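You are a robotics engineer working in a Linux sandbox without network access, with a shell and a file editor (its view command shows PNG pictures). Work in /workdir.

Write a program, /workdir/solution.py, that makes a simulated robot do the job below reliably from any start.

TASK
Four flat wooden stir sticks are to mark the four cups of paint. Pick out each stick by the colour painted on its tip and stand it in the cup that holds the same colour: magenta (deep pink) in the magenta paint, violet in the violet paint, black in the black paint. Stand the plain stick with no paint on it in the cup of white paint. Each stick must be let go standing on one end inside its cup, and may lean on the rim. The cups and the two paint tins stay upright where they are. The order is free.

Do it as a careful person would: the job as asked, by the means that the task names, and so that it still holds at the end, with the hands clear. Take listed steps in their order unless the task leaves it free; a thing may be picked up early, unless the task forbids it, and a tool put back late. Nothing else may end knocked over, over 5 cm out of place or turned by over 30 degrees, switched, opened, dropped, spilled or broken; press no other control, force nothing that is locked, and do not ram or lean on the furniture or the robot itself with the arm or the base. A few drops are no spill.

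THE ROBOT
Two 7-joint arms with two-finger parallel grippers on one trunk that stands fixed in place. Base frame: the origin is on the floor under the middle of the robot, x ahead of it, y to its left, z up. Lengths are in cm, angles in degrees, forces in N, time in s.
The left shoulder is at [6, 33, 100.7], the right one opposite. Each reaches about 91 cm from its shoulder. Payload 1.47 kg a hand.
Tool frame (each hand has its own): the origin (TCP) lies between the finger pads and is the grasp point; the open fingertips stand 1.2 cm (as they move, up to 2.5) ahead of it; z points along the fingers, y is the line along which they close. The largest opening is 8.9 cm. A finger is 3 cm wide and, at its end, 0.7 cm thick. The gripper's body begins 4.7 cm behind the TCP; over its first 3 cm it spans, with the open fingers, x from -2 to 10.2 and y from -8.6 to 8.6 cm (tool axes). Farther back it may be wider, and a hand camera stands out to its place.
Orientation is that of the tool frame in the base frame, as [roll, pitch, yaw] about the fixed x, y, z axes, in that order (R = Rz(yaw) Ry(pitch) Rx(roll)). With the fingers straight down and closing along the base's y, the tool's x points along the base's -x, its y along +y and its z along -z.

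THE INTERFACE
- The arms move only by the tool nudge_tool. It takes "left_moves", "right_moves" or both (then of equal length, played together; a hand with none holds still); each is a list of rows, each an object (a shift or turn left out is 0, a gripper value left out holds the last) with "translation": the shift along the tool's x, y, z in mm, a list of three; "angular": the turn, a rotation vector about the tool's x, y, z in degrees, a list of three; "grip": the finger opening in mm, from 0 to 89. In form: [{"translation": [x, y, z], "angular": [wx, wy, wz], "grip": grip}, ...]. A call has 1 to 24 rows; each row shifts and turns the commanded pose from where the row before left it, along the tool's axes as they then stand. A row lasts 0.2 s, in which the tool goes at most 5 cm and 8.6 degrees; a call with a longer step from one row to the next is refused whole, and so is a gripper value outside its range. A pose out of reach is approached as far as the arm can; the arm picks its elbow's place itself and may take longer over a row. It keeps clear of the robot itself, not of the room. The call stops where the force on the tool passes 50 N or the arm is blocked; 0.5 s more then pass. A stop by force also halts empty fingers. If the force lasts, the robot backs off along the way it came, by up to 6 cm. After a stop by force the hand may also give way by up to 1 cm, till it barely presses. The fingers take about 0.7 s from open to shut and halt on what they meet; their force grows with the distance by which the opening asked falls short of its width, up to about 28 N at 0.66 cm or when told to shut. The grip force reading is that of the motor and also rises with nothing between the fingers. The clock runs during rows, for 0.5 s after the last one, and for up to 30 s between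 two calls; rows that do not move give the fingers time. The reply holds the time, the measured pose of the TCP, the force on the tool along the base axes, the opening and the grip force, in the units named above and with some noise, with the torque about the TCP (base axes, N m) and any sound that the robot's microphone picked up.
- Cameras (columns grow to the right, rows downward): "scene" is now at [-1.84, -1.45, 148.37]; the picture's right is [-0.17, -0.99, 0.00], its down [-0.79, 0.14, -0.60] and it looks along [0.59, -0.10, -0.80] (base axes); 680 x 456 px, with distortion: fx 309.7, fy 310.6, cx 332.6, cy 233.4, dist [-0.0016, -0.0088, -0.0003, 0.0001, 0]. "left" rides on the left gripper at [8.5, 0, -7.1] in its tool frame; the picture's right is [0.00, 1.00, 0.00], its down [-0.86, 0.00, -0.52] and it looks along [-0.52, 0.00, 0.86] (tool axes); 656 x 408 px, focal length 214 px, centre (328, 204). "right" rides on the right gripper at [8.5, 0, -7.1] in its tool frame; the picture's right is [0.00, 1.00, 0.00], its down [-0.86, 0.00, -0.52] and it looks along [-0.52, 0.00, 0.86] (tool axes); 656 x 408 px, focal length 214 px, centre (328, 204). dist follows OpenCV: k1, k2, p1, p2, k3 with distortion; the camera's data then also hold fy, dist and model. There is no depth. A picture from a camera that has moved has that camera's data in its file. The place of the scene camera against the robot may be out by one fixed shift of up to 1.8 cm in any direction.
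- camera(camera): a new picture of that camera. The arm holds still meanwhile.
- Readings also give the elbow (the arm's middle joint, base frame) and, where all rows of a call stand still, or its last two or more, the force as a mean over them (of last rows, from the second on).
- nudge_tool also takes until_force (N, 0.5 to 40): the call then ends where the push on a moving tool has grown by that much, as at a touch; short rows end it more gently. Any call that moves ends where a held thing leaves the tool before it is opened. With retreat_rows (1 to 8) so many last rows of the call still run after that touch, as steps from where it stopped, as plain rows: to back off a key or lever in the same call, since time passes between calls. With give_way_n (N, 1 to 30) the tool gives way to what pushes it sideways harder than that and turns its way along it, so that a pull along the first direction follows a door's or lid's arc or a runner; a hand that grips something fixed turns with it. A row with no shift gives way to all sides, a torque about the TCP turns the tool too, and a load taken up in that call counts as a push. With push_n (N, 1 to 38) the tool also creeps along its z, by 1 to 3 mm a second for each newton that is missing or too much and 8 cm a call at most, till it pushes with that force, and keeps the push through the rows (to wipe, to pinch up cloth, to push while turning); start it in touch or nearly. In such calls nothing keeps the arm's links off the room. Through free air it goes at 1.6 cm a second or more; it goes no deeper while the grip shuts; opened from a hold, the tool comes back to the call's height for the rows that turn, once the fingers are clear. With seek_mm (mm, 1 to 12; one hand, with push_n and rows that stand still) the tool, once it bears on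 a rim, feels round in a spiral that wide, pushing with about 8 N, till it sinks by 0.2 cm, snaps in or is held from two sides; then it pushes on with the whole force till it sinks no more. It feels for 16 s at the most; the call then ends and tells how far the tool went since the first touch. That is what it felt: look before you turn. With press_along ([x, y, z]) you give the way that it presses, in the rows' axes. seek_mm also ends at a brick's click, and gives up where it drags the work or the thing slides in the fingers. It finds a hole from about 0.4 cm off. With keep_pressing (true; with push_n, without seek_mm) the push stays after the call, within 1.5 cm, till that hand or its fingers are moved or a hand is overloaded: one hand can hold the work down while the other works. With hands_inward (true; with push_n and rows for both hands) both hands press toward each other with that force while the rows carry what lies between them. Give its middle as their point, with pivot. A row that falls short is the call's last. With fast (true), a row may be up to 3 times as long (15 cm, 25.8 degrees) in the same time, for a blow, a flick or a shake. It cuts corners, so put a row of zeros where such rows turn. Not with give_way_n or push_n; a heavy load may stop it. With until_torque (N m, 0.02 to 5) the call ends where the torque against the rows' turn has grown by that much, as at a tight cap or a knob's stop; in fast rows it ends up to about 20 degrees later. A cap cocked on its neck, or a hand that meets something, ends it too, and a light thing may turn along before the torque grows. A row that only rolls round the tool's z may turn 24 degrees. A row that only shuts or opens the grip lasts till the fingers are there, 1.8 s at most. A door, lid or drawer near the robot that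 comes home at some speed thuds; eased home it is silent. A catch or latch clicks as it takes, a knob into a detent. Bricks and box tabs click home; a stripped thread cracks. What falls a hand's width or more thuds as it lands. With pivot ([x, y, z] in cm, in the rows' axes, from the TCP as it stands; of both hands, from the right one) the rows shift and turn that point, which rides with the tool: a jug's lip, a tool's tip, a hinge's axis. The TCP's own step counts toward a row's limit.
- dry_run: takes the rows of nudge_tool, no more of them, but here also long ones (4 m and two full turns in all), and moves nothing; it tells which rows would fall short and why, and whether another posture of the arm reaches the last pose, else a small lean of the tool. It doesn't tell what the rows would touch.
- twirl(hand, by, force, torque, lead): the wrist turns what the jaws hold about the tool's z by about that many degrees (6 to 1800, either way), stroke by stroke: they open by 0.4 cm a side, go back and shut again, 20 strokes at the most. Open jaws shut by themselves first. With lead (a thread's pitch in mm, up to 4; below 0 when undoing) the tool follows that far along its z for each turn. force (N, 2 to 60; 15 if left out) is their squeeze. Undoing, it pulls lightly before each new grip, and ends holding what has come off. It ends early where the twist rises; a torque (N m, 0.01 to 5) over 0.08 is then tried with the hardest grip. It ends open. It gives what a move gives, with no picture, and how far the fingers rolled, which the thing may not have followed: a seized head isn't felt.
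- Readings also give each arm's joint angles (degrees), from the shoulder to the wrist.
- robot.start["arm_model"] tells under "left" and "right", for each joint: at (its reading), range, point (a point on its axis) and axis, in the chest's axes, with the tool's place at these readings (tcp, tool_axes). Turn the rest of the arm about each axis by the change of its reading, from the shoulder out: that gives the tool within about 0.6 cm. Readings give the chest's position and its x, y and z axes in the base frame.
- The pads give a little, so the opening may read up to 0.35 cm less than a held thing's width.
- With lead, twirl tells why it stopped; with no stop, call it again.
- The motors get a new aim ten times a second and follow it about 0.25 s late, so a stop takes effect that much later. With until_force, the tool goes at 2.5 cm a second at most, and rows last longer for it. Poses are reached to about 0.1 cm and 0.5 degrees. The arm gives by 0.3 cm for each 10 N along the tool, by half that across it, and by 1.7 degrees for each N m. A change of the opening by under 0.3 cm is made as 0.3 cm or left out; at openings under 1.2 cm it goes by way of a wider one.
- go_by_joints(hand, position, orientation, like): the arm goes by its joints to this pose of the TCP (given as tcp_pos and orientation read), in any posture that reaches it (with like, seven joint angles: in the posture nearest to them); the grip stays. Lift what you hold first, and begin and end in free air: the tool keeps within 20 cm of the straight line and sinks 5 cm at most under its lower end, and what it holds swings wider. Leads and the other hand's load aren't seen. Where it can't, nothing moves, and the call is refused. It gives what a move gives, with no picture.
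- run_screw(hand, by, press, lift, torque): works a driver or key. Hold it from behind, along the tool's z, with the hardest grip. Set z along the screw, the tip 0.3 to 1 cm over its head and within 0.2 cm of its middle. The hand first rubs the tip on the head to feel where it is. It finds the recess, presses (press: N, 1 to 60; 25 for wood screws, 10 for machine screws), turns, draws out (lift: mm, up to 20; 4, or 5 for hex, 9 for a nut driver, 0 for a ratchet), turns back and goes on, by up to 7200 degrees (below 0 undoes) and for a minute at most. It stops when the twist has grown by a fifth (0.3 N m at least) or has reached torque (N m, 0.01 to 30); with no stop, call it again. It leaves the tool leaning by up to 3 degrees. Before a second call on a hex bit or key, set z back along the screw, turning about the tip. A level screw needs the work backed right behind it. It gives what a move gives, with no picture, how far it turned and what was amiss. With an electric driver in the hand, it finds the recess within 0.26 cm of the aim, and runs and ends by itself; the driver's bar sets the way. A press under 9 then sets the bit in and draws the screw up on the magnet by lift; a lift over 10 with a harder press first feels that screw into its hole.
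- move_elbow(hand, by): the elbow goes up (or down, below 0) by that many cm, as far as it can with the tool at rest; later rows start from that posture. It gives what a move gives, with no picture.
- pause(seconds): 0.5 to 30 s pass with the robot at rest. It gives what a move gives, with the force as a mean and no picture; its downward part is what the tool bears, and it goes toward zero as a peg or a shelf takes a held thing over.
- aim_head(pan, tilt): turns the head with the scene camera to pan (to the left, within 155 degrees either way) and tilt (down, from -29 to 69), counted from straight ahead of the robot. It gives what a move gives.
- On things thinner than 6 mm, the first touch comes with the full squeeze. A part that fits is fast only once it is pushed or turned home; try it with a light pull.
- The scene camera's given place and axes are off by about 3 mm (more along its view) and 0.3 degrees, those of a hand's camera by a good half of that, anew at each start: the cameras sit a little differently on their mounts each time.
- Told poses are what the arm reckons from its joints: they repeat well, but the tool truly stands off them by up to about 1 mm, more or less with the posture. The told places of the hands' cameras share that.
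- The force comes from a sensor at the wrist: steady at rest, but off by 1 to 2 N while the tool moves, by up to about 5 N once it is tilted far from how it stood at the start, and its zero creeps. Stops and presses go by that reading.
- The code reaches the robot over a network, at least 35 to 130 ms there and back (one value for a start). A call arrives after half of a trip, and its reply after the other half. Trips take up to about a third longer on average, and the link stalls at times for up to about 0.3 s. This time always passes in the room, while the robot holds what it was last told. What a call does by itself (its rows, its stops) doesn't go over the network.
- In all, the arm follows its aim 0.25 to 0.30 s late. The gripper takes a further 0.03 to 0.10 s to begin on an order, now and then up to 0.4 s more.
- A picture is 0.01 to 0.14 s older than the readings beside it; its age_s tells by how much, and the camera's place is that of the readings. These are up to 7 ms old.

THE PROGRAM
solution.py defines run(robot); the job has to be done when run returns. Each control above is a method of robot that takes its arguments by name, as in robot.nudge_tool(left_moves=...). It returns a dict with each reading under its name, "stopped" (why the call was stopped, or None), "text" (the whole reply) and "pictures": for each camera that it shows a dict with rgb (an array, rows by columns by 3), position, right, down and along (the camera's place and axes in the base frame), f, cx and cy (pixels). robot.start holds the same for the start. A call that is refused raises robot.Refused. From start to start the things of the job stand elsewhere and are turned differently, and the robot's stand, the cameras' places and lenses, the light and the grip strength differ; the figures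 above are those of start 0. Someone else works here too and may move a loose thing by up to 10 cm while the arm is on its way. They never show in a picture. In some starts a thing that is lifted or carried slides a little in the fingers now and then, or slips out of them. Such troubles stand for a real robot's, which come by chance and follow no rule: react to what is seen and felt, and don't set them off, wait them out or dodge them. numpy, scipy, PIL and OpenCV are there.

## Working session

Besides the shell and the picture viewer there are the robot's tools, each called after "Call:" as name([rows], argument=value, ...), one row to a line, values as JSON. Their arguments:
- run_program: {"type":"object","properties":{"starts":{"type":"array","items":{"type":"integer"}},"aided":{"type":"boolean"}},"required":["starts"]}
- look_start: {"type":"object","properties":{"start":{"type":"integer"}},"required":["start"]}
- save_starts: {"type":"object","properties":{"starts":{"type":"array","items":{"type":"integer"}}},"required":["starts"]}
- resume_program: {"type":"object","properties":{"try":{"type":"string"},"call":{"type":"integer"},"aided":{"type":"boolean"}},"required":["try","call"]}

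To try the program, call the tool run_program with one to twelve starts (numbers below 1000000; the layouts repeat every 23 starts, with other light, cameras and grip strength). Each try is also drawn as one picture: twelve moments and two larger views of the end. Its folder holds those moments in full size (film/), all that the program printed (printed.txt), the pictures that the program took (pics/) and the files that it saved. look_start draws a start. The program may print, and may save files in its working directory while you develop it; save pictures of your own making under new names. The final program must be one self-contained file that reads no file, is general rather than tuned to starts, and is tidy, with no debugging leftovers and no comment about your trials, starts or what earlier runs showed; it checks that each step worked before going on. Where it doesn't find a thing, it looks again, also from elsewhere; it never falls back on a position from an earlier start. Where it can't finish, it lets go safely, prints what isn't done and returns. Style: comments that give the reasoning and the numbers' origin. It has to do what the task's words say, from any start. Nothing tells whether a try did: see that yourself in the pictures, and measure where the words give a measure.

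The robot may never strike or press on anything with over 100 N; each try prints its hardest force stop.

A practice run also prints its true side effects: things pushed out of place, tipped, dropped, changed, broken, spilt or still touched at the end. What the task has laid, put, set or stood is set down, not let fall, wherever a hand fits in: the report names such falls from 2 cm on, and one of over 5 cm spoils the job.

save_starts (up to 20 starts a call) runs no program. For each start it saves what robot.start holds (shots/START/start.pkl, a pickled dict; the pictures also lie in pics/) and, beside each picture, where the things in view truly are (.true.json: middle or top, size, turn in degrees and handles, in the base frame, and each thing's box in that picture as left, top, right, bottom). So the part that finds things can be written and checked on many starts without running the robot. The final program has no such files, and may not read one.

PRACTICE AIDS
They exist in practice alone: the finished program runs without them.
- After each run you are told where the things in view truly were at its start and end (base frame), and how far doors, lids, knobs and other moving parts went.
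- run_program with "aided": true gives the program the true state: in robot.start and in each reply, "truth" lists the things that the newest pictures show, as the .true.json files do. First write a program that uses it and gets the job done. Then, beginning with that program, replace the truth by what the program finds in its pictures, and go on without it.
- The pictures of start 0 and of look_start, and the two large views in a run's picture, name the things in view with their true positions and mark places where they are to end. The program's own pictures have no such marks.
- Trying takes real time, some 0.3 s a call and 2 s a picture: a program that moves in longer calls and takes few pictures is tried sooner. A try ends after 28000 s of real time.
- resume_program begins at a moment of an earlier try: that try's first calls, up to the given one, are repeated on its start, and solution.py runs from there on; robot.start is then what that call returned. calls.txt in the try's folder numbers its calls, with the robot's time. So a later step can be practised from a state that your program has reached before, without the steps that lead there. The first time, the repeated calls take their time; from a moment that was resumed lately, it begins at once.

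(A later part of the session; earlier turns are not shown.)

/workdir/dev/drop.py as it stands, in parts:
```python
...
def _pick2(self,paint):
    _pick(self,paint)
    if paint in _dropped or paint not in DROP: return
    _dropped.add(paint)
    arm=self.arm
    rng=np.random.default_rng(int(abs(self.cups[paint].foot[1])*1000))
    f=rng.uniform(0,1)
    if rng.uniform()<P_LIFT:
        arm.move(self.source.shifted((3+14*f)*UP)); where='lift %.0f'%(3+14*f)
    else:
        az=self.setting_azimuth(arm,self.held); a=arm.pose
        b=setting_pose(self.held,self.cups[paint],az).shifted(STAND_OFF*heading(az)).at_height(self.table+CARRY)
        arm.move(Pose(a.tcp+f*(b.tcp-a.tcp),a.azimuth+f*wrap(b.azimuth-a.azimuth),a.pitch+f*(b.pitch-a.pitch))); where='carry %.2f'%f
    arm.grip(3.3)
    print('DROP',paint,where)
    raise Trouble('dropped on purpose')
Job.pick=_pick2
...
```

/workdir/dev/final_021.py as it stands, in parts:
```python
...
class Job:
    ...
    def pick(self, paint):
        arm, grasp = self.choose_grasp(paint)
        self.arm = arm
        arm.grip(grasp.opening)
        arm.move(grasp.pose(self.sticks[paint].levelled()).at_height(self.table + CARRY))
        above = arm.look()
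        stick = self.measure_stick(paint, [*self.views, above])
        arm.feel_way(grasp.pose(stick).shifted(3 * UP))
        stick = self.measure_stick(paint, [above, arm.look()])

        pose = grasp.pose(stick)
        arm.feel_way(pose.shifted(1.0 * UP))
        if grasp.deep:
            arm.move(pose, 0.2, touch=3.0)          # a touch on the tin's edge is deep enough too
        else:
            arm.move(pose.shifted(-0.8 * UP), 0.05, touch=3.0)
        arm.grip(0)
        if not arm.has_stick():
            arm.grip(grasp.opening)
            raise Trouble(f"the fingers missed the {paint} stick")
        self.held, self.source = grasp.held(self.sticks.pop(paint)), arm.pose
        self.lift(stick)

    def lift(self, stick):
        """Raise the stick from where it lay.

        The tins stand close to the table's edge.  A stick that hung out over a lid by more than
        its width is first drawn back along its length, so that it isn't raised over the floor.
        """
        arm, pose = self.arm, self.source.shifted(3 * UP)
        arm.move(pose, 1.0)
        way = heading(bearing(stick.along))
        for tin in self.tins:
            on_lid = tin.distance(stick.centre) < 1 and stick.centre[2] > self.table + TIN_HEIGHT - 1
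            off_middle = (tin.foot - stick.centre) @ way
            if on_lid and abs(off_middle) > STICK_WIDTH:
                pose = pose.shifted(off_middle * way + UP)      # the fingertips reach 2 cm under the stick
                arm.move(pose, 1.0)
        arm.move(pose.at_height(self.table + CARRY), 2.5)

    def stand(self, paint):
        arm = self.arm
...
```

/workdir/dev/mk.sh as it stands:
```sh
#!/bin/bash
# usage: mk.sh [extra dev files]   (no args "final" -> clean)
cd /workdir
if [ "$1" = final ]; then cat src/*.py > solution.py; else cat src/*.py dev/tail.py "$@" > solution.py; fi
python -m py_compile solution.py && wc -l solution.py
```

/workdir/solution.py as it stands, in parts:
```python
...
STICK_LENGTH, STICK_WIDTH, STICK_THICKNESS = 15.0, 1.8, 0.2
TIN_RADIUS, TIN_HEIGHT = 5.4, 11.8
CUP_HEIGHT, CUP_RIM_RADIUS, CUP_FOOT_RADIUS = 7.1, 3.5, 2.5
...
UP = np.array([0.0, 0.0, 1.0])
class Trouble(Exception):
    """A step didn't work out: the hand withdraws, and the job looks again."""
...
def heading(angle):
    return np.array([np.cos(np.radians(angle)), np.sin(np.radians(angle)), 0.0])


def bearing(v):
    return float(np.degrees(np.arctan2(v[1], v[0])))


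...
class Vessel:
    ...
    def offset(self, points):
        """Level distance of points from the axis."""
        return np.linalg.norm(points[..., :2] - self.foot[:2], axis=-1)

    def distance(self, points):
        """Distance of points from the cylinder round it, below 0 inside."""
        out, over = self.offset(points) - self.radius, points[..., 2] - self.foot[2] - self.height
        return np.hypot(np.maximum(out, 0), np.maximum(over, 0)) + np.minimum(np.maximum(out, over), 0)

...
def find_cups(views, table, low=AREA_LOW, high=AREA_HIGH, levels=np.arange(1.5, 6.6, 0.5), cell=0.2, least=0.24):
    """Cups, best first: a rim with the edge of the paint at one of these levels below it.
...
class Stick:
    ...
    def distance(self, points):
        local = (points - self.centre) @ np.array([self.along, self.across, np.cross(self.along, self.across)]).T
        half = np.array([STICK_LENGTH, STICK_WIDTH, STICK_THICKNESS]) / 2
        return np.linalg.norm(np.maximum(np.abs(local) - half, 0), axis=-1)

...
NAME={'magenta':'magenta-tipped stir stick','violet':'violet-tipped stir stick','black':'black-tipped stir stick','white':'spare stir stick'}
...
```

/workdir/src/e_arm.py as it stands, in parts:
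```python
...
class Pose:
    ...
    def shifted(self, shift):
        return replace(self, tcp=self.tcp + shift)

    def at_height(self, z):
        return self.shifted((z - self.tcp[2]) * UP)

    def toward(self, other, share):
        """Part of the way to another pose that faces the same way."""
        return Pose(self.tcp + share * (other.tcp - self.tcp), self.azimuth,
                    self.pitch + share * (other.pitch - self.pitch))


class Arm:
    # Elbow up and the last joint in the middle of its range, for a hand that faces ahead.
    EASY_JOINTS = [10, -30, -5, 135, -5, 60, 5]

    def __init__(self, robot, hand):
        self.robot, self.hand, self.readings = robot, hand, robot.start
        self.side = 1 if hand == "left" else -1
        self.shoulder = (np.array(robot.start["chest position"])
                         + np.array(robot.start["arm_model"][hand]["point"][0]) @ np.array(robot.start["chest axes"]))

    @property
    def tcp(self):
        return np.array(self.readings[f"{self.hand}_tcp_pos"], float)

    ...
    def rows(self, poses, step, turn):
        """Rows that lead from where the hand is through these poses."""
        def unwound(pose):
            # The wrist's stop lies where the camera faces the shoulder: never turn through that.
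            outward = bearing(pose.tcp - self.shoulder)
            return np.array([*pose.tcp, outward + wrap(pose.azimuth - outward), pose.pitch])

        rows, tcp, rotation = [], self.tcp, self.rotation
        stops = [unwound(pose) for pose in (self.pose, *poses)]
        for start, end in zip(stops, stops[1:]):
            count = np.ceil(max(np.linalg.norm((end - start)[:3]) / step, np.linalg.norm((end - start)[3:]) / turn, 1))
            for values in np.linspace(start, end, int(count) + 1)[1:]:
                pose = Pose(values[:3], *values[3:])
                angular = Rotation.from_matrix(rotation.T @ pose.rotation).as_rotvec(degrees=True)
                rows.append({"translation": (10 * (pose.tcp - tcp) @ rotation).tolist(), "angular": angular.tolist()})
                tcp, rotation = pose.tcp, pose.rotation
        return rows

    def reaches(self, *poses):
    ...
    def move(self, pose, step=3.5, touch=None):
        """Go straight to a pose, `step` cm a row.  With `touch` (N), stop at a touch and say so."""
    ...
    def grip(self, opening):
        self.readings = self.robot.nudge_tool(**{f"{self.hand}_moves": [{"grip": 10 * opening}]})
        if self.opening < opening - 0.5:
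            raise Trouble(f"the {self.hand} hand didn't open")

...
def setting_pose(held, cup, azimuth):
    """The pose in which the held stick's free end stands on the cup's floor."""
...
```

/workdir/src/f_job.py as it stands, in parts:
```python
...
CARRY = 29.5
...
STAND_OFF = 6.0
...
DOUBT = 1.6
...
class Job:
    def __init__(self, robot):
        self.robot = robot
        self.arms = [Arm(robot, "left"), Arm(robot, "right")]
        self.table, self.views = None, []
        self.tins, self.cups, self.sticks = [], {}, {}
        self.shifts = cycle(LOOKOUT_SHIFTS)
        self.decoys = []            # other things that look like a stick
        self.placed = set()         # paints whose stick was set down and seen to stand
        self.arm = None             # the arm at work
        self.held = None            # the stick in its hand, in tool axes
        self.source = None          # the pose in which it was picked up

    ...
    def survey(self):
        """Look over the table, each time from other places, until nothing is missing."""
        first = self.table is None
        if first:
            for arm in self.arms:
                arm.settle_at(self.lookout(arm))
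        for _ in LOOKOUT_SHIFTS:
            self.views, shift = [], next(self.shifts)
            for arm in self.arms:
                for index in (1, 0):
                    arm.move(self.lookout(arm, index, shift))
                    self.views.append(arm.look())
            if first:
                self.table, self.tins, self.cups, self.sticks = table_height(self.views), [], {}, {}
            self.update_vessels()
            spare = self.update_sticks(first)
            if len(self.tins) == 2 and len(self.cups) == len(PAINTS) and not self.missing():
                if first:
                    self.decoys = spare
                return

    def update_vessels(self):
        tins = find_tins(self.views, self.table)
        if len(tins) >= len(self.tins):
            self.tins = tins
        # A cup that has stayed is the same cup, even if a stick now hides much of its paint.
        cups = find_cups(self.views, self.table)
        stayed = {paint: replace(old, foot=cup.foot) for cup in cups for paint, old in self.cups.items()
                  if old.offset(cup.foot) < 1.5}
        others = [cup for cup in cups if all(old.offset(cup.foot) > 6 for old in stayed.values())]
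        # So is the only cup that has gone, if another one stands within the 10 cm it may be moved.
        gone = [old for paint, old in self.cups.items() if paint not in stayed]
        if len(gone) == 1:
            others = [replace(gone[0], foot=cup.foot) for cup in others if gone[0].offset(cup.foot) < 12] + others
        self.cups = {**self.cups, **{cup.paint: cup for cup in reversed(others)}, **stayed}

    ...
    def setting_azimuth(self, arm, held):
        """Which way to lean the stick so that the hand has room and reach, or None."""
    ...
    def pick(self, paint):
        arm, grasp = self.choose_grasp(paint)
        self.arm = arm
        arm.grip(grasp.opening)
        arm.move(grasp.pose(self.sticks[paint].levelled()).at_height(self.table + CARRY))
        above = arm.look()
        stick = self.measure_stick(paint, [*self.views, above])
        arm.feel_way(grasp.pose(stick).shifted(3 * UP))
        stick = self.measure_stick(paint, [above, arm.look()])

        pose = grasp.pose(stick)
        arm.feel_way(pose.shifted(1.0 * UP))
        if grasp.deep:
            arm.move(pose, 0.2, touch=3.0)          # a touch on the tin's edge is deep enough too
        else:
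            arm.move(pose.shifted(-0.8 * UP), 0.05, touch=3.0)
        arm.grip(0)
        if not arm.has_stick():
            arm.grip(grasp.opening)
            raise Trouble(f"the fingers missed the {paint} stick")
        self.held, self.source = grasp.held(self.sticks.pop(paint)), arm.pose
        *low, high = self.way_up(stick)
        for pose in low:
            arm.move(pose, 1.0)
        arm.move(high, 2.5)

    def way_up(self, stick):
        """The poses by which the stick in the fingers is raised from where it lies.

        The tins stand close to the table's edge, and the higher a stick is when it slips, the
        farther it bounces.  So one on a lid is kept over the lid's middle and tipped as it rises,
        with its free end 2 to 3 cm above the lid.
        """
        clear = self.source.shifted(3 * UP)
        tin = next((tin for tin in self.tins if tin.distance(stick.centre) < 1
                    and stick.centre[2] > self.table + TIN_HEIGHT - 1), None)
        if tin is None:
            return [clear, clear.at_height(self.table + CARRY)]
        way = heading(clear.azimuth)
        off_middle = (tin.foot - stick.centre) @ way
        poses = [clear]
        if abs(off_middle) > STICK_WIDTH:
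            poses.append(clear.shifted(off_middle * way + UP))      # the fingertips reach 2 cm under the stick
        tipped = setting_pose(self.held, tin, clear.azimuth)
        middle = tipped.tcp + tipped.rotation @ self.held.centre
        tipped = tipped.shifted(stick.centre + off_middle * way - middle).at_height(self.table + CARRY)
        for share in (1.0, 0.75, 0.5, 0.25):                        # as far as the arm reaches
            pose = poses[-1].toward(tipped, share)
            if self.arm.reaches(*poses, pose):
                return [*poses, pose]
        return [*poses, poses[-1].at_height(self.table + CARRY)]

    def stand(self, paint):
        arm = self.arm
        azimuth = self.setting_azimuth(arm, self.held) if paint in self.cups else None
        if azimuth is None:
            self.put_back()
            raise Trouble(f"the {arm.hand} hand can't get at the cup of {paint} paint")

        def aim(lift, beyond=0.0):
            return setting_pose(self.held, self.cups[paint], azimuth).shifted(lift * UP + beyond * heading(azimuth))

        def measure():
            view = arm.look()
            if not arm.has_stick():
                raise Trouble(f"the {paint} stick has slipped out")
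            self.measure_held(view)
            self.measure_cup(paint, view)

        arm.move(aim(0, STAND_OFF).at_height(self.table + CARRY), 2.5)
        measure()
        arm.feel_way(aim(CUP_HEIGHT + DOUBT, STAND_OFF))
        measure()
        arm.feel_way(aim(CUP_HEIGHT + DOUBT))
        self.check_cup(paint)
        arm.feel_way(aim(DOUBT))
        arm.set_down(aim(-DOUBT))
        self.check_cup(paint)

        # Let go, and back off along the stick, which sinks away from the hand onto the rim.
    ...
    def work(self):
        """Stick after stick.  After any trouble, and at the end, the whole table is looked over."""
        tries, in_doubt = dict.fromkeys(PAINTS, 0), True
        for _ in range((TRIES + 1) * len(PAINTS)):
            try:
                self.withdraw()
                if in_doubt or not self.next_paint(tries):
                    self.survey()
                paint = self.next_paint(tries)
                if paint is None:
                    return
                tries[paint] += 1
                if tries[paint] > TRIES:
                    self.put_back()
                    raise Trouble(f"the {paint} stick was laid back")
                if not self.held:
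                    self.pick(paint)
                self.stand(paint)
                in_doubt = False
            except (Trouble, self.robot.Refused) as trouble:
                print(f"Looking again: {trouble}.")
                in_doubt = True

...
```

```bash
cd /workdir; python - <<'EOF'
p='src/f_job.py'
s=open(p).read()
a=s.index('    def way_up(self, stick):'); b=s.index('    def stand(self, paint):')
s=s[:a]+'''    def lift(self, stick):
        """Raise the stick from where it lay.

        The tins stand close to the table's edge.  A stick that hung out over a lid by more than
        its width is first drawn back along its length, so that it isn't raised over the floor.
        """
        arm, pose = self.arm, self.source.shifted(3 * UP)
        arm.move(pose, 1.0)
        way = heading(bearing(stick.along))
        for tin in self.tins:
            on_lid = tin.distance(stick.centre) < 1 and stick.centre[2] > self.table + TIN_HEIGHT - 1
            off_middle = (tin.foot - stick.centre) @ way
            if on_lid and abs(off_middle) > STICK_WIDTH:
                pose = pose.shifted(off_middle * way + UP)      # the fingertips reach 2 cm under the stick
                arm.move(pose, 1.0)
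        arm.move(pose.at_height(self.table + CARRY), 2.5)

'''+s[b:]
old='''        *low, high = self.way_up(stick)
        for pose in low:
            arm.move(pose, 1.0)
        arm.move(high, 2.5)
'''
assert old in s; s=s.replace(old,'        self.lift(stick)\n')

old='''        # A cup that has stayed is the same cup, even if a stick now hides much of its paint.
        cups = find_cups(self.views, self.table)
'''
new='''        # The grooves of a bare lid can pass for a cup, but no cup stands where a tin does.
        cups = [cup for cup in find_cups(self.views, self.table)
                if all(tin.offset(cup.foot) > TIN_RADIUS + CUP_FOOT_RADIUS for tin in self.tins)]
        # A cup that has stayed is the same cup, even if a stick now hides much of its paint.
'''
assert old in s; s=s.replace(old,new)

old='''        self.placed = set() '''
new='''        self.misses = []            # (paint, end, inset) of the pinches that came up empty
        self.placed = set() '''
assert old in s; s=s.replace(old,new)
old='''                for arm in self.arms:
                    stretch = np.linalg.norm([stick.centre, self.cups[paint].foot] - arm.shoulder, axis=1).max()
                    options.append((grasp.cost(stick) - min(room, 0.8) + stretch / 4, arm, grasp, pose))
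'''
new='''                # After a miss, the neighbouring places on the stick (0.5 dearer each) come first.
                cost = grasp.cost(stick) - min(room, 0.8) + 2 * self.misses.count((paint, grasp.end, grasp.inset))
                for arm in self.arms:
                    stretch = np.linalg.norm([stick.centre, self.cups[paint].foot] - arm.shoulder, axis=1).max()
                    options.append((cost + stretch / 4, arm, grasp, pose))
'''
assert old in s; s=s.replace(old,new)
old='''            arm.grip(grasp.opening)
            raise Trouble(f"the fingers missed'''
new='''            arm.grip(grasp.opening)
            self.misses.append((paint, grasp.end, grasp.inset))
            raise Trouble(f"the fingers missed'''
assert old in s; s=s.replace(old,new)
open(p,'w').write(s)

p='src/e_arm.py'
s=open(p).read()
a=s.index('\n    def toward(self'); b=s.index('\n\nclass Arm')
s=s[:a]+s[b:]
open(p,'w').write(s)
EOF
dev/mk.sh final; cp solution.py dev/final_023.py; diff dev/final_021.py solution.py | grep -c '^[<>]'; grep -n -A4 "def at_height" solution.py
cat > dev/travel.py <<'EOF'


# ---- experiment: let go of each stick once while it travels level, then recover as usual
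_pick=Job.pick
_dropped=set()
_rng=np.random.default_rng(int(_time.time()*1e3)%10**6)
def _pick2(self,paint):
    _pick(self,paint)
    if paint in _dropped: return
    _dropped.add(paint)
    arm=self.arm; a=arm.pose; az=self.setting_azimuth(arm,self.held)
    if az is None: return
    b=setting_pose(self.held,self.cups[paint],az).shifted(STAND_OFF*heading(az)).at_height(self.table+CARRY)
    v=_rng.choice(VARIANTS); tin=min(self.tins,key=lambda t:t.offset(a.tcp))
    if v=='S': path=[replace(a,tcp=b.tcp)]
    else:
        out=a.shifted(LANE*heading(0)); path=[out,replace(out,tcp=np.array([out.tcp[0],b.tcp[1],b.tcp[2]]))]
    rows=arm.rows(path,2.5,7.0); k=int(len(rows)*_rng.uniform()**1.5)
    rows[k]['grip']=33; rows[k].setdefault('translation',[0,0,0])
    ok=arm.reaches(*path,b)
    arm.readings=arm.robot.nudge_tool(**{arm.hand+'_moves':rows})
    rep=arm.robot.camera(camera=arm.hand); t=next((t for t in rep['truth'] if t['name']==NAME[paint]),None)
    print('DROP',v,paint,'row %d/%d'%(k,len(rows)),'reach',ok,t and ((np.array(t['centre'])-tin.foot).round(0).tolist(),t['yaw'],t['tilt']))
    raise Trouble('dropped on purpose')
Job.pick=_pick2
VARIANTS=['S','O']; LANE=7.0
EOF
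dev/mk.sh dev/travel.py
```

```text
1078 solution.py
23
530:    def at_height(self, z):
531-        return self.shifted((z - self.tcp[2]) * UP)
532-
533-
534-class Arm:
1156 solution.py
```

Call:
run_program(starts=[0,2,5,7,10,13,17,20], aided=true)

```text
start 0: the program ran to its end; ended at 622 s after 331 calls; force stops 0; side effects: stick was dropped, not set down; stick was dropped, not set down; picture: runs/023_start0/film.png
truly, at the start (base frame, cm): magenta-tipped stir stick middle [55.0, 31.5, 87.9], turned 0.0 degrees; cup of magenta paint middle [53.3, 17.3, 79.6], turned 77.0 degrees; violet-tipped stir stick middle [53.0, -40.5, 87.9], turned 0.0 degrees; cup of violet paint middle [53.0, -11.7, 79.6], turned -134.0 degrees; black-tipped stir stick middle [55.3, 27.5, 87.9], turned 0.0 degrees; cup of black paint middle [53.0, 3.7, 79.6], turned 136.0 degrees; spare stir stick middle [53.3, -44.5, 87.9], turned 0.0 degrees; cup of white paint middle [53.2, -29.1, 79.6], turned 58.0 degrees; primer tin middle [55.3, 30.0, 81.9], turned -90.0 degrees; wood stain tin middle [53.3, -42.0, 81.9], turned -90.0 degrees
truly, at the end (base frame, cm): magenta-tipped stir stick middle [50.9, 17.2, 82.4], turned 1.0 degrees; cup of magenta paint middle [53.3, 17.3, 79.6], turned 77.0 degrees; violet-tipped stir stick middle [60.6, -22.5, 76.1], turned 16.0 degrees; cup of violet paint middle [53.0, -11.7, 79.6], turned -134.0 degrees; black-tipped stir stick middle [63.2, 19.9, 76.1], turned 5.0 degrees; cup of black paint middle [53.0, 3.7, 79.6], turned 136.0 degrees; spare stir stick middle [51.2, -27.5, 82.5], turned 141.0 degrees; cup of white paint middle [53.2, -29.1, 79.6], turned 58.0 degrees; wood stain tin middle [53.3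, -42.0, 81.9], turned -90.0 degrees; primer tin middle [55.4, 30.0, 81.9], turned -90.0 degrees; spirit level middle [73.5, -61.0, 78.6], turned -90.0 degrees; new canvas middle [81.5, -32.0, 78.0], turned -87.0 degrees

start 2: the program ran to its end; ended at 793 s after 432 calls; force stops 0; side effects: stick was dropped, not set down; spare stick was dropped, not set down; stick was dropped, not set down; stick was dropped, not set down; picture: runs/023_start2/film.png
truly, at the start (base frame, cm): magenta-tipped stir stick middle [51.6, 41.5, 87.9], turned 0.0 degrees; cup of magenta paint middle [49.4, 27.6, 79.6], turned 109.0 degrees; violet-tipped stir stick middle [49.6, -30.5, 87.9], turned 0.0 degrees; cup of violet paint middle [49.6, -7.3, 79.6], turned 29.0 degrees; black-tipped stir stick middle [51.9, 37.5, 87.9], turned 0.0 degrees; cup of black paint middle [46.4, 6.4, 79.6], turned -12.0 degrees; spare stir stick middle [49.9, -34.5, 87.9], turned 0.0 degrees; cup of white paint middle [44.5, -18.6, 79.6], turned -36.0 degrees; wood stain tin middle [49.9, -32.0, 81.9], turned -90.0 degrees; primer tin middle [51.9, 40.0, 81.9], turned -90.0 degrees
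truly, at the end (base frame, cm): magenta-tipped stir stick middle [47.0, 27.7, 82.4], turned 1.0 degrees; cup of magenta paint middle [49.4, 27.6, 79.6], turned 109.0 degrees; violet-tipped stir stick middle [47.2, -7.7, 82.4], turned -1.0 degrees; cup of violet paint middle [49.6, -7.3, 79.6], turned 29.0 degrees; black-tipped stir stick middle [66.1, 11.2, 76.1], turned 4.0 degrees; cup of black paint middle [46.3, 6.4, 79.6], turned -12.0 degrees; spare stir stick middle [55.5, -15.8, 76.1], turned -114.0 degrees; cup of white paint middle [44.5, -18.6, 79.6], turned -36.0 degrees; wood stain tin middle [49.9, -32.0, 81.9], turned -90.0 degrees; primer tin middle [51.9, 40.0, 81.9], turned -90.0 degrees; spirit level middle [68.5, -51.0, 78.6], turned -90.0 degrees
truly, parts that move: medium pump slides from 0 (shut) to 13 (open) mm: -0 at the start, -0 to -0 on the way, -0 at the end; paint tray turns from 0 (shut) to 360 (open) degrees: 0 at the start, 0 to 0 on the way, 0 at the end; dial turns from 0 (shut) to 355 (open) degrees: 0 at the start, 0 to 0 on the way, 0 at the end; gas knob of the torch turns from 0 (shut) to 90 (open) degrees: 0 at the start, 0 to 0 on the way, 0 at the end

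start 5: the program ran to its end; ended at 950 s after 471 calls; force stops 0; side effects: stick was dropped, not set down; stick was dropped, not set down; picture: runs/023_start5/film.png
truly, at the start (base frame, cm): magenta-tipped stir stick middle [51.7, 17.7, 87.9], turned 0.0 degrees; cup of magenta paint middle [47.0, 1.2, 79.6], turned -90.0 degrees; violet-tipped stir stick middle [49.7, -54.3, 87.9], turned 0.0 degrees; cup of violet paint middle [43.4, -23.9, 79.6], turned -95.0 degrees; black-tipped stir stick middle [52.0, 13.7, 87.9], turned 0.0 degrees; cup of black paint middle [41.4, -8.3, 79.6], turned 6.0 degrees; spare stir stick middle [50.0, -58.3, 87.9], turned 0.0 degrees; cup of white paint middle [44.2, -39.6, 79.6], turned -25.0 degrees; primer tin middle [52.0, 16.2, 81.9], turned -90.0 degrees; wood stain tin middle [50.0, -55.8, 81.9], turned -90.0 degrees
truly, at the end (base frame, cm): magenta-tipped stir stick middle [58.1, 7.2, 76.3], turned -12.0 degrees; cup of magenta paint middle [47.0, 1.2, 79.6], turned -90.0 degrees; violet-tipped stir stick middle [41.0, -23.8, 82.4], turned -1.0 degrees; cup of violet paint middle [43.4, -23.9, 79.6], turned -95.0 degrees; black-tipped stir stick middle [59.7, 6.8, 76.1], turned 5.0 degrees; cup of black paint middle [41.4, -8.3, 79.6], turned 6.0 degrees; spare stir stick middle [41.7, -39.5, 82.5], turned 179.0 degrees; cup of white paint middle [44.2, -39.6, 79.6], turned -25.0 degrees; primer tin middle [52.0, 16.2, 81.9], turned -90.0 degrees; wood stain tin middle [50.0, -55.8, 81.9], turned -90.0 degrees; spirit level middle [63.5, -61.0, 78.6], turned -90.0 degrees; sponge middle [76.0, -51.0, 77.6]; new canvas middle [71.5, -32.0, 78.0], turned -87.0 degrees; paint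 tray middle [87.5, 25.0, 81.1], turned to 0.0 degrees (shut 0.0, open 360.0); flat brush middle [74.0, -68.0, 76.8], turned -90.0 degrees; dial middle [88.0, -48.0, 80.8], turned to 0.0 degrees (shut 0.0, open 355.0)
truly, parts that move: paint tray turns from 0 (shut) to 360 (open) degrees: 0 at the start, 0 to 0 on the way, 0 at the end; dial turns from 0 (shut) to 355 (open) degrees: 0 at the start, 0 to 0 on the way, 0 at the end; paint scale tare button slides from 0 (shut) to 2 (open) mm: -0 at the start, -0 to -0 on the way, -0 at the end

start 7: the program ran to its end; ended at 931 s after 433 calls; force stops 0; side effects: spare stick was dropped, not set down; stick was dropped, not set down; picture: runs/023_start7/film.png
truly, at the start (base frame, cm): magenta-tipped stir stick middle [51.7, 23.4, 87.9], turned 0.0 degrees; cup of magenta paint middle [41.0, 8.5, 79.6], turned -64.0 degrees; violet-tipped stir stick middle [49.7, -48.6, 87.9], turned 0.0 degrees; cup of violet paint middle [46.3, -25.3, 79.6], turned -177.0 degrees; black-tipped stir stick middle [52.0, 19.4, 87.9], turned 0.0 degrees; cup of black paint middle [44.5, -5.2, 79.6], turned 66.0 degrees; spare stir stick middle [50.0, -52.6, 87.9], turned 0.0 degrees; cup of white paint middle [49.9, -35.7, 79.6], turned -98.0 degrees; primer tin middle [52.0, 21.9, 81.9], turned -90.0 degrees; wood stain tin middle [50.0, -50.1, 81.9], turned -90.0 degrees
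truly, at the end (base frame, cm): magenta-tipped stir stick middle [38.6, 8.6, 82.4], turned -2.0 degrees; cup of magenta paint middle [41.0, 8.5, 79.6], turned -64.0 degrees; violet-tipped stir stick middle [51.6, -41.3, 76.1], turned -25.0 degrees; cup of violet paint middle [46.3, -25.3, 79.6], turned -177.0 degrees; black-tipped stir stick middle [44.7, 0.0, 76.1], turned 146.0 degrees; cup of black paint middle [44.5, -5.2, 79.6], turned 66.0 degrees; spare stir stick middle [57.6, -40.4, 79.1], turned -15.0 degrees; cup of white paint middle [49.9, -35.7, 79.6], turned -98.0 degrees; wood stain tin middle [50.0, -50.1, 81.9], turned -90.0 degrees; primer tin middle [52.0, 21.9, 81.9], turned -90.0 degrees; new canvas middle [71.5, -32.0, 78.0], turned -87.0 degrees; spirit level middle [63.5, -61.0, 78.6], turned -90.0 degrees
truly, parts that move: paint tray turns from 0 (shut) to 360 (open) degrees: 0 at the start, 0 to 0 on the way, 0 at the end; dial turns from 0 (shut) to 355 (open) degrees: 0 at the start, 0 to 0 on the way, 0 at the end; paint scale tare button slides from 0 (shut) to 2 (open) mm: -0 at the start, -0 to -0 on the way, -0 at the end

start 10: the program ran to its end; ended at 487 s after 277 calls; force stops 0; side effects: stick was dropped, not set down; stick was dropped, not set down; picture: runs/023_start10/film.png
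truly, at the start (base frame, cm): magenta-tipped stir stick middle [61.7, 26.4, 87.9], turned 0.0 degrees; cup of magenta paint middle [58.9, 7.2, 79.6], turned 16.0 degrees; violet-tipped stir stick middle [59.7, -45.6, 87.9], turned 0.0 degrees; cup of violet paint middle [57.4, -15.3, 79.6], turned -97.0 degrees; black-tipped stir stick middle [62.0, 22.4, 87.9], turned 0.0 degrees; cup of black paint middle [51.7, -6.3, 79.6], turned -179.0 degrees; spare stir stick middle [60.0, -49.6, 87.9], turned 0.0 degrees; cup of white paint middle [48.4, -28.3, 79.6], turned -80.0 degrees; wood stain tin middle [60.0, -47.1, 81.9], turned -90.0 degrees
truly, at the end (base frame, cm): magenta-tipped stir stick middle [68.4, 11.8, 76.2], turned -17.0 degrees; cup of magenta paint middle [58.9, 7.2, 79.6], turned 16.0 degrees; violet-tipped stir stick middle [55.1, -13.5, 82.3], turned -39.0 degrees; cup of violet paint middle [57.1, -15.0, 79.6], turned -98.0 degrees; black-tipped stir stick middle [68.3, 16.3, 76.1], turned 12.0 degrees; cup of black paint middle [51.7, -6.3, 79.6], turned -179.0 degrees; spare stir stick middle [45.9, -28.1, 82.4], turned -180.0 degrees; cup of white paint middle [48.4, -28.3, 79.6], turned -80.0 degrees; wood stain tin middle [60.0, -47.1, 81.9], turned -90.0 degrees; primer tin middle [62.0, 24.9, 81.9], turned -90.0 degrees
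truly, parts that move: dial turns from 0 (shut) to 355 (open) degrees: 0 at the start, 0 to 0 on the way, 0 at the end; paint tray turns from 0 (shut) to 360 (open) degrees: 0 at the start, 0 to 0 on the way, 0 at the end

start 13: the program ran to its end; ended at 695 s after 362 calls; force stops 0; side effects: stick was dropped, not set down; stick was dropped, not set down; picture: runs/023_start13/film.png
truly, at the start (base frame, cm): magenta-tipped stir stick middle [61.7, 22.2, 87.9], turned 0.0 degrees; cup of magenta paint middle [50.5, 11.4, 79.6], turned -112.0 degrees; violet-tipped stir stick middle [59.7, -49.8, 87.9], turned 0.0 degrees; cup of violet paint middle [52.6, -22.6, 79.6], turned -105.0 degrees; black-tipped stir stick middle [62.0, 18.2, 87.9], turned 0.0 degrees; cup of black paint middle [57.7, -5.0, 79.6], turned 92.0 degrees; spare stir stick middle [60.0, -53.8, 87.9], turned 0.0 degrees; cup of white paint middle [59.9, -36.7, 79.6], turned 120.0 degrees; primer tin middle [62.0, 20.7, 81.9], turned -90.0 degrees; wood stain tin middle [60.0, -51.3, 81.9], turned -90.0 degrees
truly, at the end (base frame, cm): magenta-tipped stir stick middle [78.8, 14.2, 76.1], turned 131.0 degrees; cup of magenta paint middle [50.5, 11.4, 79.6], turned -112.0 degrees; violet-tipped stir stick middle [50.9, -21.0, 82.4], turned 139.0 degrees; cup of violet paint middle [52.7, -22.7, 79.6], turned -104.0 degrees; black-tipped stir stick middle [62.6, 13.1, 76.1], turned -2.0 degrees; cup of black paint middle [57.7, -5.0, 79.6], turned 92.0 degrees; spare stir stick middle [57.4, -36.6, 82.5], turned -2.0 degrees; cup of white paint middle [59.9, -36.7, 79.6], turned 120.0 degrees; wood stain tin middle [60.0, -51.3, 81.9], turned -90.0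 degrees; primer tin middle [62.0, 20.7, 81.9], turned -90.0 degrees; spirit level middle [73.5, -56.0, 78.6], turned -90.0 degrees; sponge middle [86.0, -46.0, 77.6]
truly, parts that move: dial turns from 0 (shut) to 355 (open) degrees: 0 at the start, 0 to 0 on the way, 0 at the end; paint scale tare button slides from 0 (shut) to 2 (open) mm: -0 at the start, -0 to -0 on the way, -0 at the end

start 17: the program ran to its end; ended at 597 s after 347 calls; force stops 0; side effects: stick was dropped, not set down; stick was dropped, not set down; stick was dropped, not set down; picture: runs/023_start17/film.png
truly, at the start (base frame, cm): magenta-tipped stir stick middle [61.7, 35.6, 87.9], turned 0.0 degrees; cup of magenta paint middle [55.4, 13.8, 79.6], turned 88.0 degrees; violet-tipped stir stick middle [59.7, -36.4, 87.9], turned 0.0 degrees; cup of violet paint middle [52.5, -5.3, 79.6], turned -71.0 degrees; black-tipped stir stick middle [62.0, 31.6, 87.9], turned 0.0 degrees; cup of black paint middle [57.0, 5.1, 79.6], turned -90.0 degrees; spare stir stick middle [60.0, -40.4, 87.9], turned 0.0 degrees; cup of white paint middle [56.7, -26.1, 79.6], turned -19.0 degrees; primer tin middle [62.0, 34.1, 81.9], turned -90.0 degrees; wood stain tin middle [60.0, -37.9, 81.9], turned -90.0 degrees
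truly, at the end (base frame, cm): magenta-tipped stir stick middle [52.9, 13.8, 82.4], turned -1.0 degrees; cup of magenta paint middle [55.4, 13.8, 79.6], turned 88.0 degrees; violet-tipped stir stick middle [50.2, -4.5, 82.4], turned 160.0 degrees; cup of violet paint middle [52.5, -5.3, 79.6], turned -71.0 degrees; black-tipped stir stick middle [65.2, 19.5, 76.1], turned 64.0 degrees; cup of black paint middle [57.0, 5.1, 79.6], turned -90.0 degrees; spare stir stick middle [54.2, -26.2, 82.5], turned 2.0 degrees; cup of white paint middle [56.7, -26.1, 79.6], turned -19.0 degrees; wood stain tin middle [60.0, -37.9, 81.9], turned -90.0 degrees; primer tin middle [62.0, 34.1, 81.9], turned -91.0 degrees
truly, parts that move: paint tray turns from 0 (shut) to 360 (open) degrees: 0 at the start, 0 to 0 on the way, 0 at the end; dial turns from 0 (shut) to 355 (open) degrees: 0 at the start, 0 to 0 on the way, 0 at the end

start 20: the program ran to its end; ended at 1053 s after 485 calls; force stops 0; side effects: spare stick was dropped, not set down; stick was dropped, not set down; stick was dropped, not set down; stick was dropped, not set down; picture: runs/023_start20/film.png
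truly, at the start (base frame, cm): magenta-tipped stir stick middle [56.7, 18.5, 87.9], turned 0.0 degrees; cup of magenta paint middle [54.0, -2.4, 79.6], turned 83.0 degrees; violet-tipped stir stick middle [54.7, -53.5, 87.9], turned 0.0 degrees; cup of violet paint middle [53.3, -29.5, 79.6], turned -123.0 degrees; black-tipped stir stick middle [57.0, 14.5, 87.9], turned 0.0 degrees; cup of black paint middle [48.6, -15.5, 79.6], turned 165.0 degrees; spare stir stick middle [55.0, -57.5, 87.9], turned 0.0 degrees; cup of white paint middle [52.8, -43.5, 79.6], turned 173.0 degrees; wood stain tin middle [55.0, -55.0, 81.9], turned -90.0 degrees; primer tin middle [57.0, 17.0, 81.9], turned -90.0 degrees; spirit level middle [68.5, -56.0, 78.6], turned -90.0 degrees
truly, at the end (base frame, cm): magenta-tipped stir stick middle [51.7, -3.3, 82.4], turned 19.0 degrees; cup of magenta paint middle [54.0, -2.4, 79.6], turned 83.0 degrees; violet-tipped stir stick middle [56.4, -34.9, 76.1], turned 86.0 degrees; cup of violet paint middle [53.3, -29.5, 79.6], turned -123.0 degrees; black-tipped stir stick middle [46.2, -15.4, 82.4], turned -2.0 degrees; cup of black paint middle [48.7, -15.5, 79.6], turned 165.0 degrees; spare stir stick middle [62.1, -47.2, 79.0], turned -20.0 degrees; cup of white paint middle [52.8, -43.5, 79.6], turned 173.0 degrees; wood stain tin middle [55.0, -55.0, 81.9], turned -90.0 degrees; primer tin middle [57.0, 17.0, 81.9], turned -90.0 degrees; spirit level middle [68.5, -56.0, 78.6], turned -90.0 degrees; sponge middle [81.0, -46.0, 77.6]; new canvas middle [76.5, -27.0, 78.0], turned -87.0 degrees; flat brush middle [79.0, -63.0, 76.8], turned -90.0 degrees
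truly, parts that move: dial turns from 0 (shut) to 355 (open) degrees: 0 at the start, 0 to 0 on the way, 0 at the end; paint scale tare button slides from 0 (shut) to 2 (open) mm: -0 at the start, -0 to -0 on the way, -0 at the end; paint tray turns from 0 (shut) to 360 (open) degrees: 0 at the start, 0 to 0 on the way, 0 at the end
```

```bash
cd /workdir; for d in runs/023_*; do echo $d; grep -h '^DROP' $d/printed.txt | tr -d ',[]()' | cut -c6- | sed 's/^/   /'; grep -h '^Looking\|^While\|^Not' $d/printed.txt | grep -v 'on purpose' | cut -c1-90 | sed 's/Looking again: //' | sort | uniq -c; done
```

```text
runs/023_start0
   S violet row 8/12 reach True 7.0 20.0 0.0 16.0 180
   O black row 5/13 reach True 8.0 -10.0 0.0 5.0 0
   O white row 6/10 reach True 5.0 9.0 0.0 3.0 180
   S magenta row 0/7 reach True 0.0 1.0 12.0 31.0 0
      1 Not done: no stick was seen to stand in the violet or the black paint.
      5 no grasp on the black stick has room and reach.
      5 no grasp on the violet stick has room and reach.
      3 no grasp on the white stick has room and reach.
runs/023_start10
   O black row 4/15 reach True 6.0 -9.0 0.0 12.0 0
   S violet row 5/13 reach True 2.0 13.0 0.0 9.0 0
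   S white row 8/9 reach True -5.0 15.0 0.0 12.0 180
   O magenta row 7/11 reach True 6.0 -13.0 0.0 -17.0 3
      1 Not done: no stick was seen to stand in the magenta or the black paint.
      5 no grasp on the black stick has room and reach.
      5 no grasp on the magenta stick has room and reach.
runs/023_start13
   S violet row 10/11 reach True -1.0 24.0 -0.0 31.0 180
   S black row 1/10 reach True 1.0 -8.0 -0.0 -2.0 0
   O white row 0/10 reach True -0.0 -3.0 12.0 -5.0 0
   O magenta row 4/8 reach True 17.0 -7.0 -0.0 131.0 1
      1 Not done: no stick was seen to stand in the magenta or the black paint.
      5 no grasp on the black stick has room and reach.
      1 the violet stick isn't seen to stand in its cup.
runs/023_start17
   O violet row 0/16 reach True -0.0 1.0 12.0 8.0 0
   O black row 4/14 reach True 8.0 -13.0 1.0 10.0 0
   O magenta row 0/12 reach True 1.0 0.0 12.0 32.0 0
   O white row 6/11 reach True 2.0 1.0 12.0 -5.0 180
      1 Not done: no stick was seen to stand in the black paint.
      4 no grasp on the black stick has room and reach.
      1 stopped in row 1 (right hand): the held thing left the tool; the commanded 
      1 stopped in row 5 (left hand): the held thing left the tool; the commanded p
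      1 stopped in row 7 (right hand): the held thing left the tool; the commanded 
      1 the violet stick isn't seen to stand in its cup.
runs/023_start2
   O black row 5/16 reach True 8.0 -8.0 -0.0 9.0 180
   S violet row 0/10 reach True -0.0 2.0 12.0 2.0 0
   O white row 5/10 reach True 16.0 19.0 -0.0 -93.0 0
   O magenta row 0/9 reach True -1.0 0.0 12.0 13.0 0
      1 Not done: no stick was seen to stand in the black or the white paint.
      1 While withdrawing: stopped in row 1 (left hand): the held thing left the tool; the command
      4 no grasp on the white stick has room and reach.
      1 stopped in row 1 (left hand): the held thing left the tool; the commanded p
      1 stopped in row 10 (left hand): the held thing left the tool; the commanded 
      1 stopped in row 10 (right hand): the held thing left the tool; the commanded
      1 stopped in row 13 (left hand): the held thing left the tool; the commanded 
      1 stopped in row 3 (left hand): the held thing left the tool; the commanded p
      1 stopped in row 4 (left hand): the held thing left the tool; the commanded p
      1 stopped in row 5 (left hand): the held thing left the tool; the commanded p
      1 the fingers missed the black stick.
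runs/023_start20
   S black row 3/13 reach True -1.0 -11.0 -0.0 -16.0 0
   S violet row 8/10 reach True 9.0 17.0 -0.0 50.0 0
   S magenta row 1/9 reach True 0.0 -3.0 12.0 -4.0 0
   O white row 6/9 reach True 7.0 8.0 3.0 -20.0 24
      1 Not done: no stick was seen to stand in the violet or the white paint.
      5 no grasp on the white stick has room and reach.
      1 stopped in row 6 (right hand): the held thing left the tool; the commanded 
      1 the cup of violet paint is not where it was.
      1 the right hand can't get at the cup of violet paint.
runs/023_start5
   O violet row 10/16 reach True 6.0 25.0 -0.0 -44.0 180
   O black row 5/12 reach True 7.0 -10.0 -0.0 2.0 0
   S white row 4/8 reach True 1.0 10.0 -0.0 9.0 180
   O magenta row 8/10 reach True 6.0 -9.0 0.0 -11.0 176
      1 Not done: no stick was seen to stand in the magenta or the black paint.
      1 no grasp on the black stick has room and reach.
      5 no grasp on the magenta stick has room and reach.
      1 stopped in row 1 (right hand): the held thing left the tool; the commanded 
      1 the fingers missed the violet stick.
runs/023_start7
   S black row 5/10 reach True -0.0 -15.0 0.0 -33.0 180
   S violet row 3/10 reach True 0.0 7.0 0.0 -19.0 180
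   S magenta row 0/6 reach True -0.0 1.0 12.0 5.0 0
   O white row 5/10 reach True 8.0 10.0 3.0 -15.0 156
      1 Not done: no stick was seen to stand in the violet or the black or the white paint.
      4 no grasp on the black stick has room and reach.
      1 stopped in row 3 (right hand): the held thing left the tool; the commanded 
      1 stopped in row 4 (left hand): the held thing left the tool; the commanded p
```

```bash
cd /workdir; for n in 2 17; do echo "== $n"; grep -v '^$' runs/023_start$n/printed.txt | grep '^GRASP\|^DROP\|^Looking\|^While\|^STOOD\|touch 1.0' | grep -v 'on purpose\|no grasp' | sed -E 's/ q=.*//; s/Grasp\(|end=|slant=|inset=|deep=|opening=//g; s/Looking again: //; s/: the held thing.*/ LEFT/; s/(STOOD [0-9]+ \w+).*/\1/; s/(DROP \w \w+).*/\1/; s/ +t=[0-9.]+ \w+ move step 0.05 touch 1.0->(\w+) at .* err \[ *[-0-9.]+ +[-0-9.]+ +([-0-9.]+) *\].*/touch \1 \2/' | tr '\n' '|'; echo; done
```

```text
== 2
GRASP black left -1, 46, 1.8, True, 3.3)|DROP O black|GRASP black left 1, 74, 4.0, False, 3.3)|stopped in row 13 (left hand) LEFT|GRASP violet right -1, 46, 1.8, True, 3.3)|DROP S violet|GRASP violet right -1, 46, 1.8, True, 3.3)|touch True 1.4|touch True 1.36|STOOD 30 violet|GRASP white right -1, 46, 1.8, True, 3.3)|DROP O white|GRASP white right 1, 58, 2.0, False, 3.3)|stopped in row 10 (right hand) LEFT|GRASP magenta left -1, 46, 1.8, True, 3.3)|stopped in row 3 (left hand) LEFT|While withdrawing: stopped in row 1 (left hand) LEFT|GRASP magenta left -1, 46, 1.8, True, 3.3)|stopped in row 4 (left hand) LEFT|GRASP magenta left -1, 46, 1.8, True, 3.3)|DROP O magenta|GRASP magenta left -1, 46, 1.8, True, 3.3)|touch True 1.63|touch True 1.62|STOOD 69 magenta|GRASP black left -1, 66, 2.0, False, 3.3)|stopped in row 5 (left hand) LEFT|GRASP black left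 -1, 50, 2.0, False, 3.3)|the fingers missed the black stick.|GRASP black left -1, 50, 3.0, False, 3.3)|stopped in row 10 (left hand) LEFT|GRASP black left -1, 58, 3.0, False, 3.3)|stopped in row 1 (left hand) LEFT|
== 17
GRASP violet right -1, 46, 1.8, True, 3.3)|DROP O violet|GRASP violet right -1, 50, 2.0, False, 3.3)|stopped in row 7 (right hand) LEFT|GRASP black left -1, 46, 1.8, True, 3.3)|DROP O black|GRASP black left -1, 58, 2.0, False, 3.3)|stopped in row 5 (left hand) LEFT|GRASP magenta left -1, 46, 1.8, True, 3.3)|DROP O magenta|GRASP magenta left -1, 50, 1.8, True, 3.3)|touch True 1.91|touch True 1.93|STOOD 41 magenta|GRASP white right 1, 50, 2.0, False, 3.3)|stopped in row 1 (right hand) LEFT|GRASP white right -1, 50, 2.0, False, 3.3)|DROP O white|GRASP violet right 1, 58, 3.0, False, 3.3)|touch True 2.42|touch True 2.42|the violet stick isn't seen to stand in its cup.|GRASP white right -1, 50, 2.0, False, 3.3)|touch True 2.42|touch True 2.41|STOOD 81 white|
```

```bash
cd /workdir; python - <<'EOF'
p='src/f_job.py'
s=open(p).read()
old='''        arm.move(aim(0, STAND_OFF).at_height(self.table + CARRY), 2.5)
        measure()
'''
new='''        # A level stick that slips lands flat, whereas a tipped one bounces off its end.  So it goes
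        # across as it was lifted, no nearer to the table's edge, and is tipped only at its cup.
        high = aim(0, STAND_OFF).at_height(self.table + CARRY)
        across = replace(arm.pose, tcp=np.array([max(arm.tcp[0], high.tcp[0]), high.tcp[1], arm.tcp[2]]))
        if arm.reaches(across, high, aim(CUP_HEIGHT + DOUBT, STAND_OFF), aim(0)):
            arm.move(across, 2.5)
        arm.move(high, 2.5)
        measure()
'''
assert old in s; open(p,'w').write(s.replace(old,new))
EOF
dev/mk.sh final; awk 'length>120' solution.py | wc -l; cp solution.py dev/final_024.py; md5sum solution.py
```

```text
1084 solution.py
0
dec6d3c14b40388c83c3369ea80b10b1  solution.py
```

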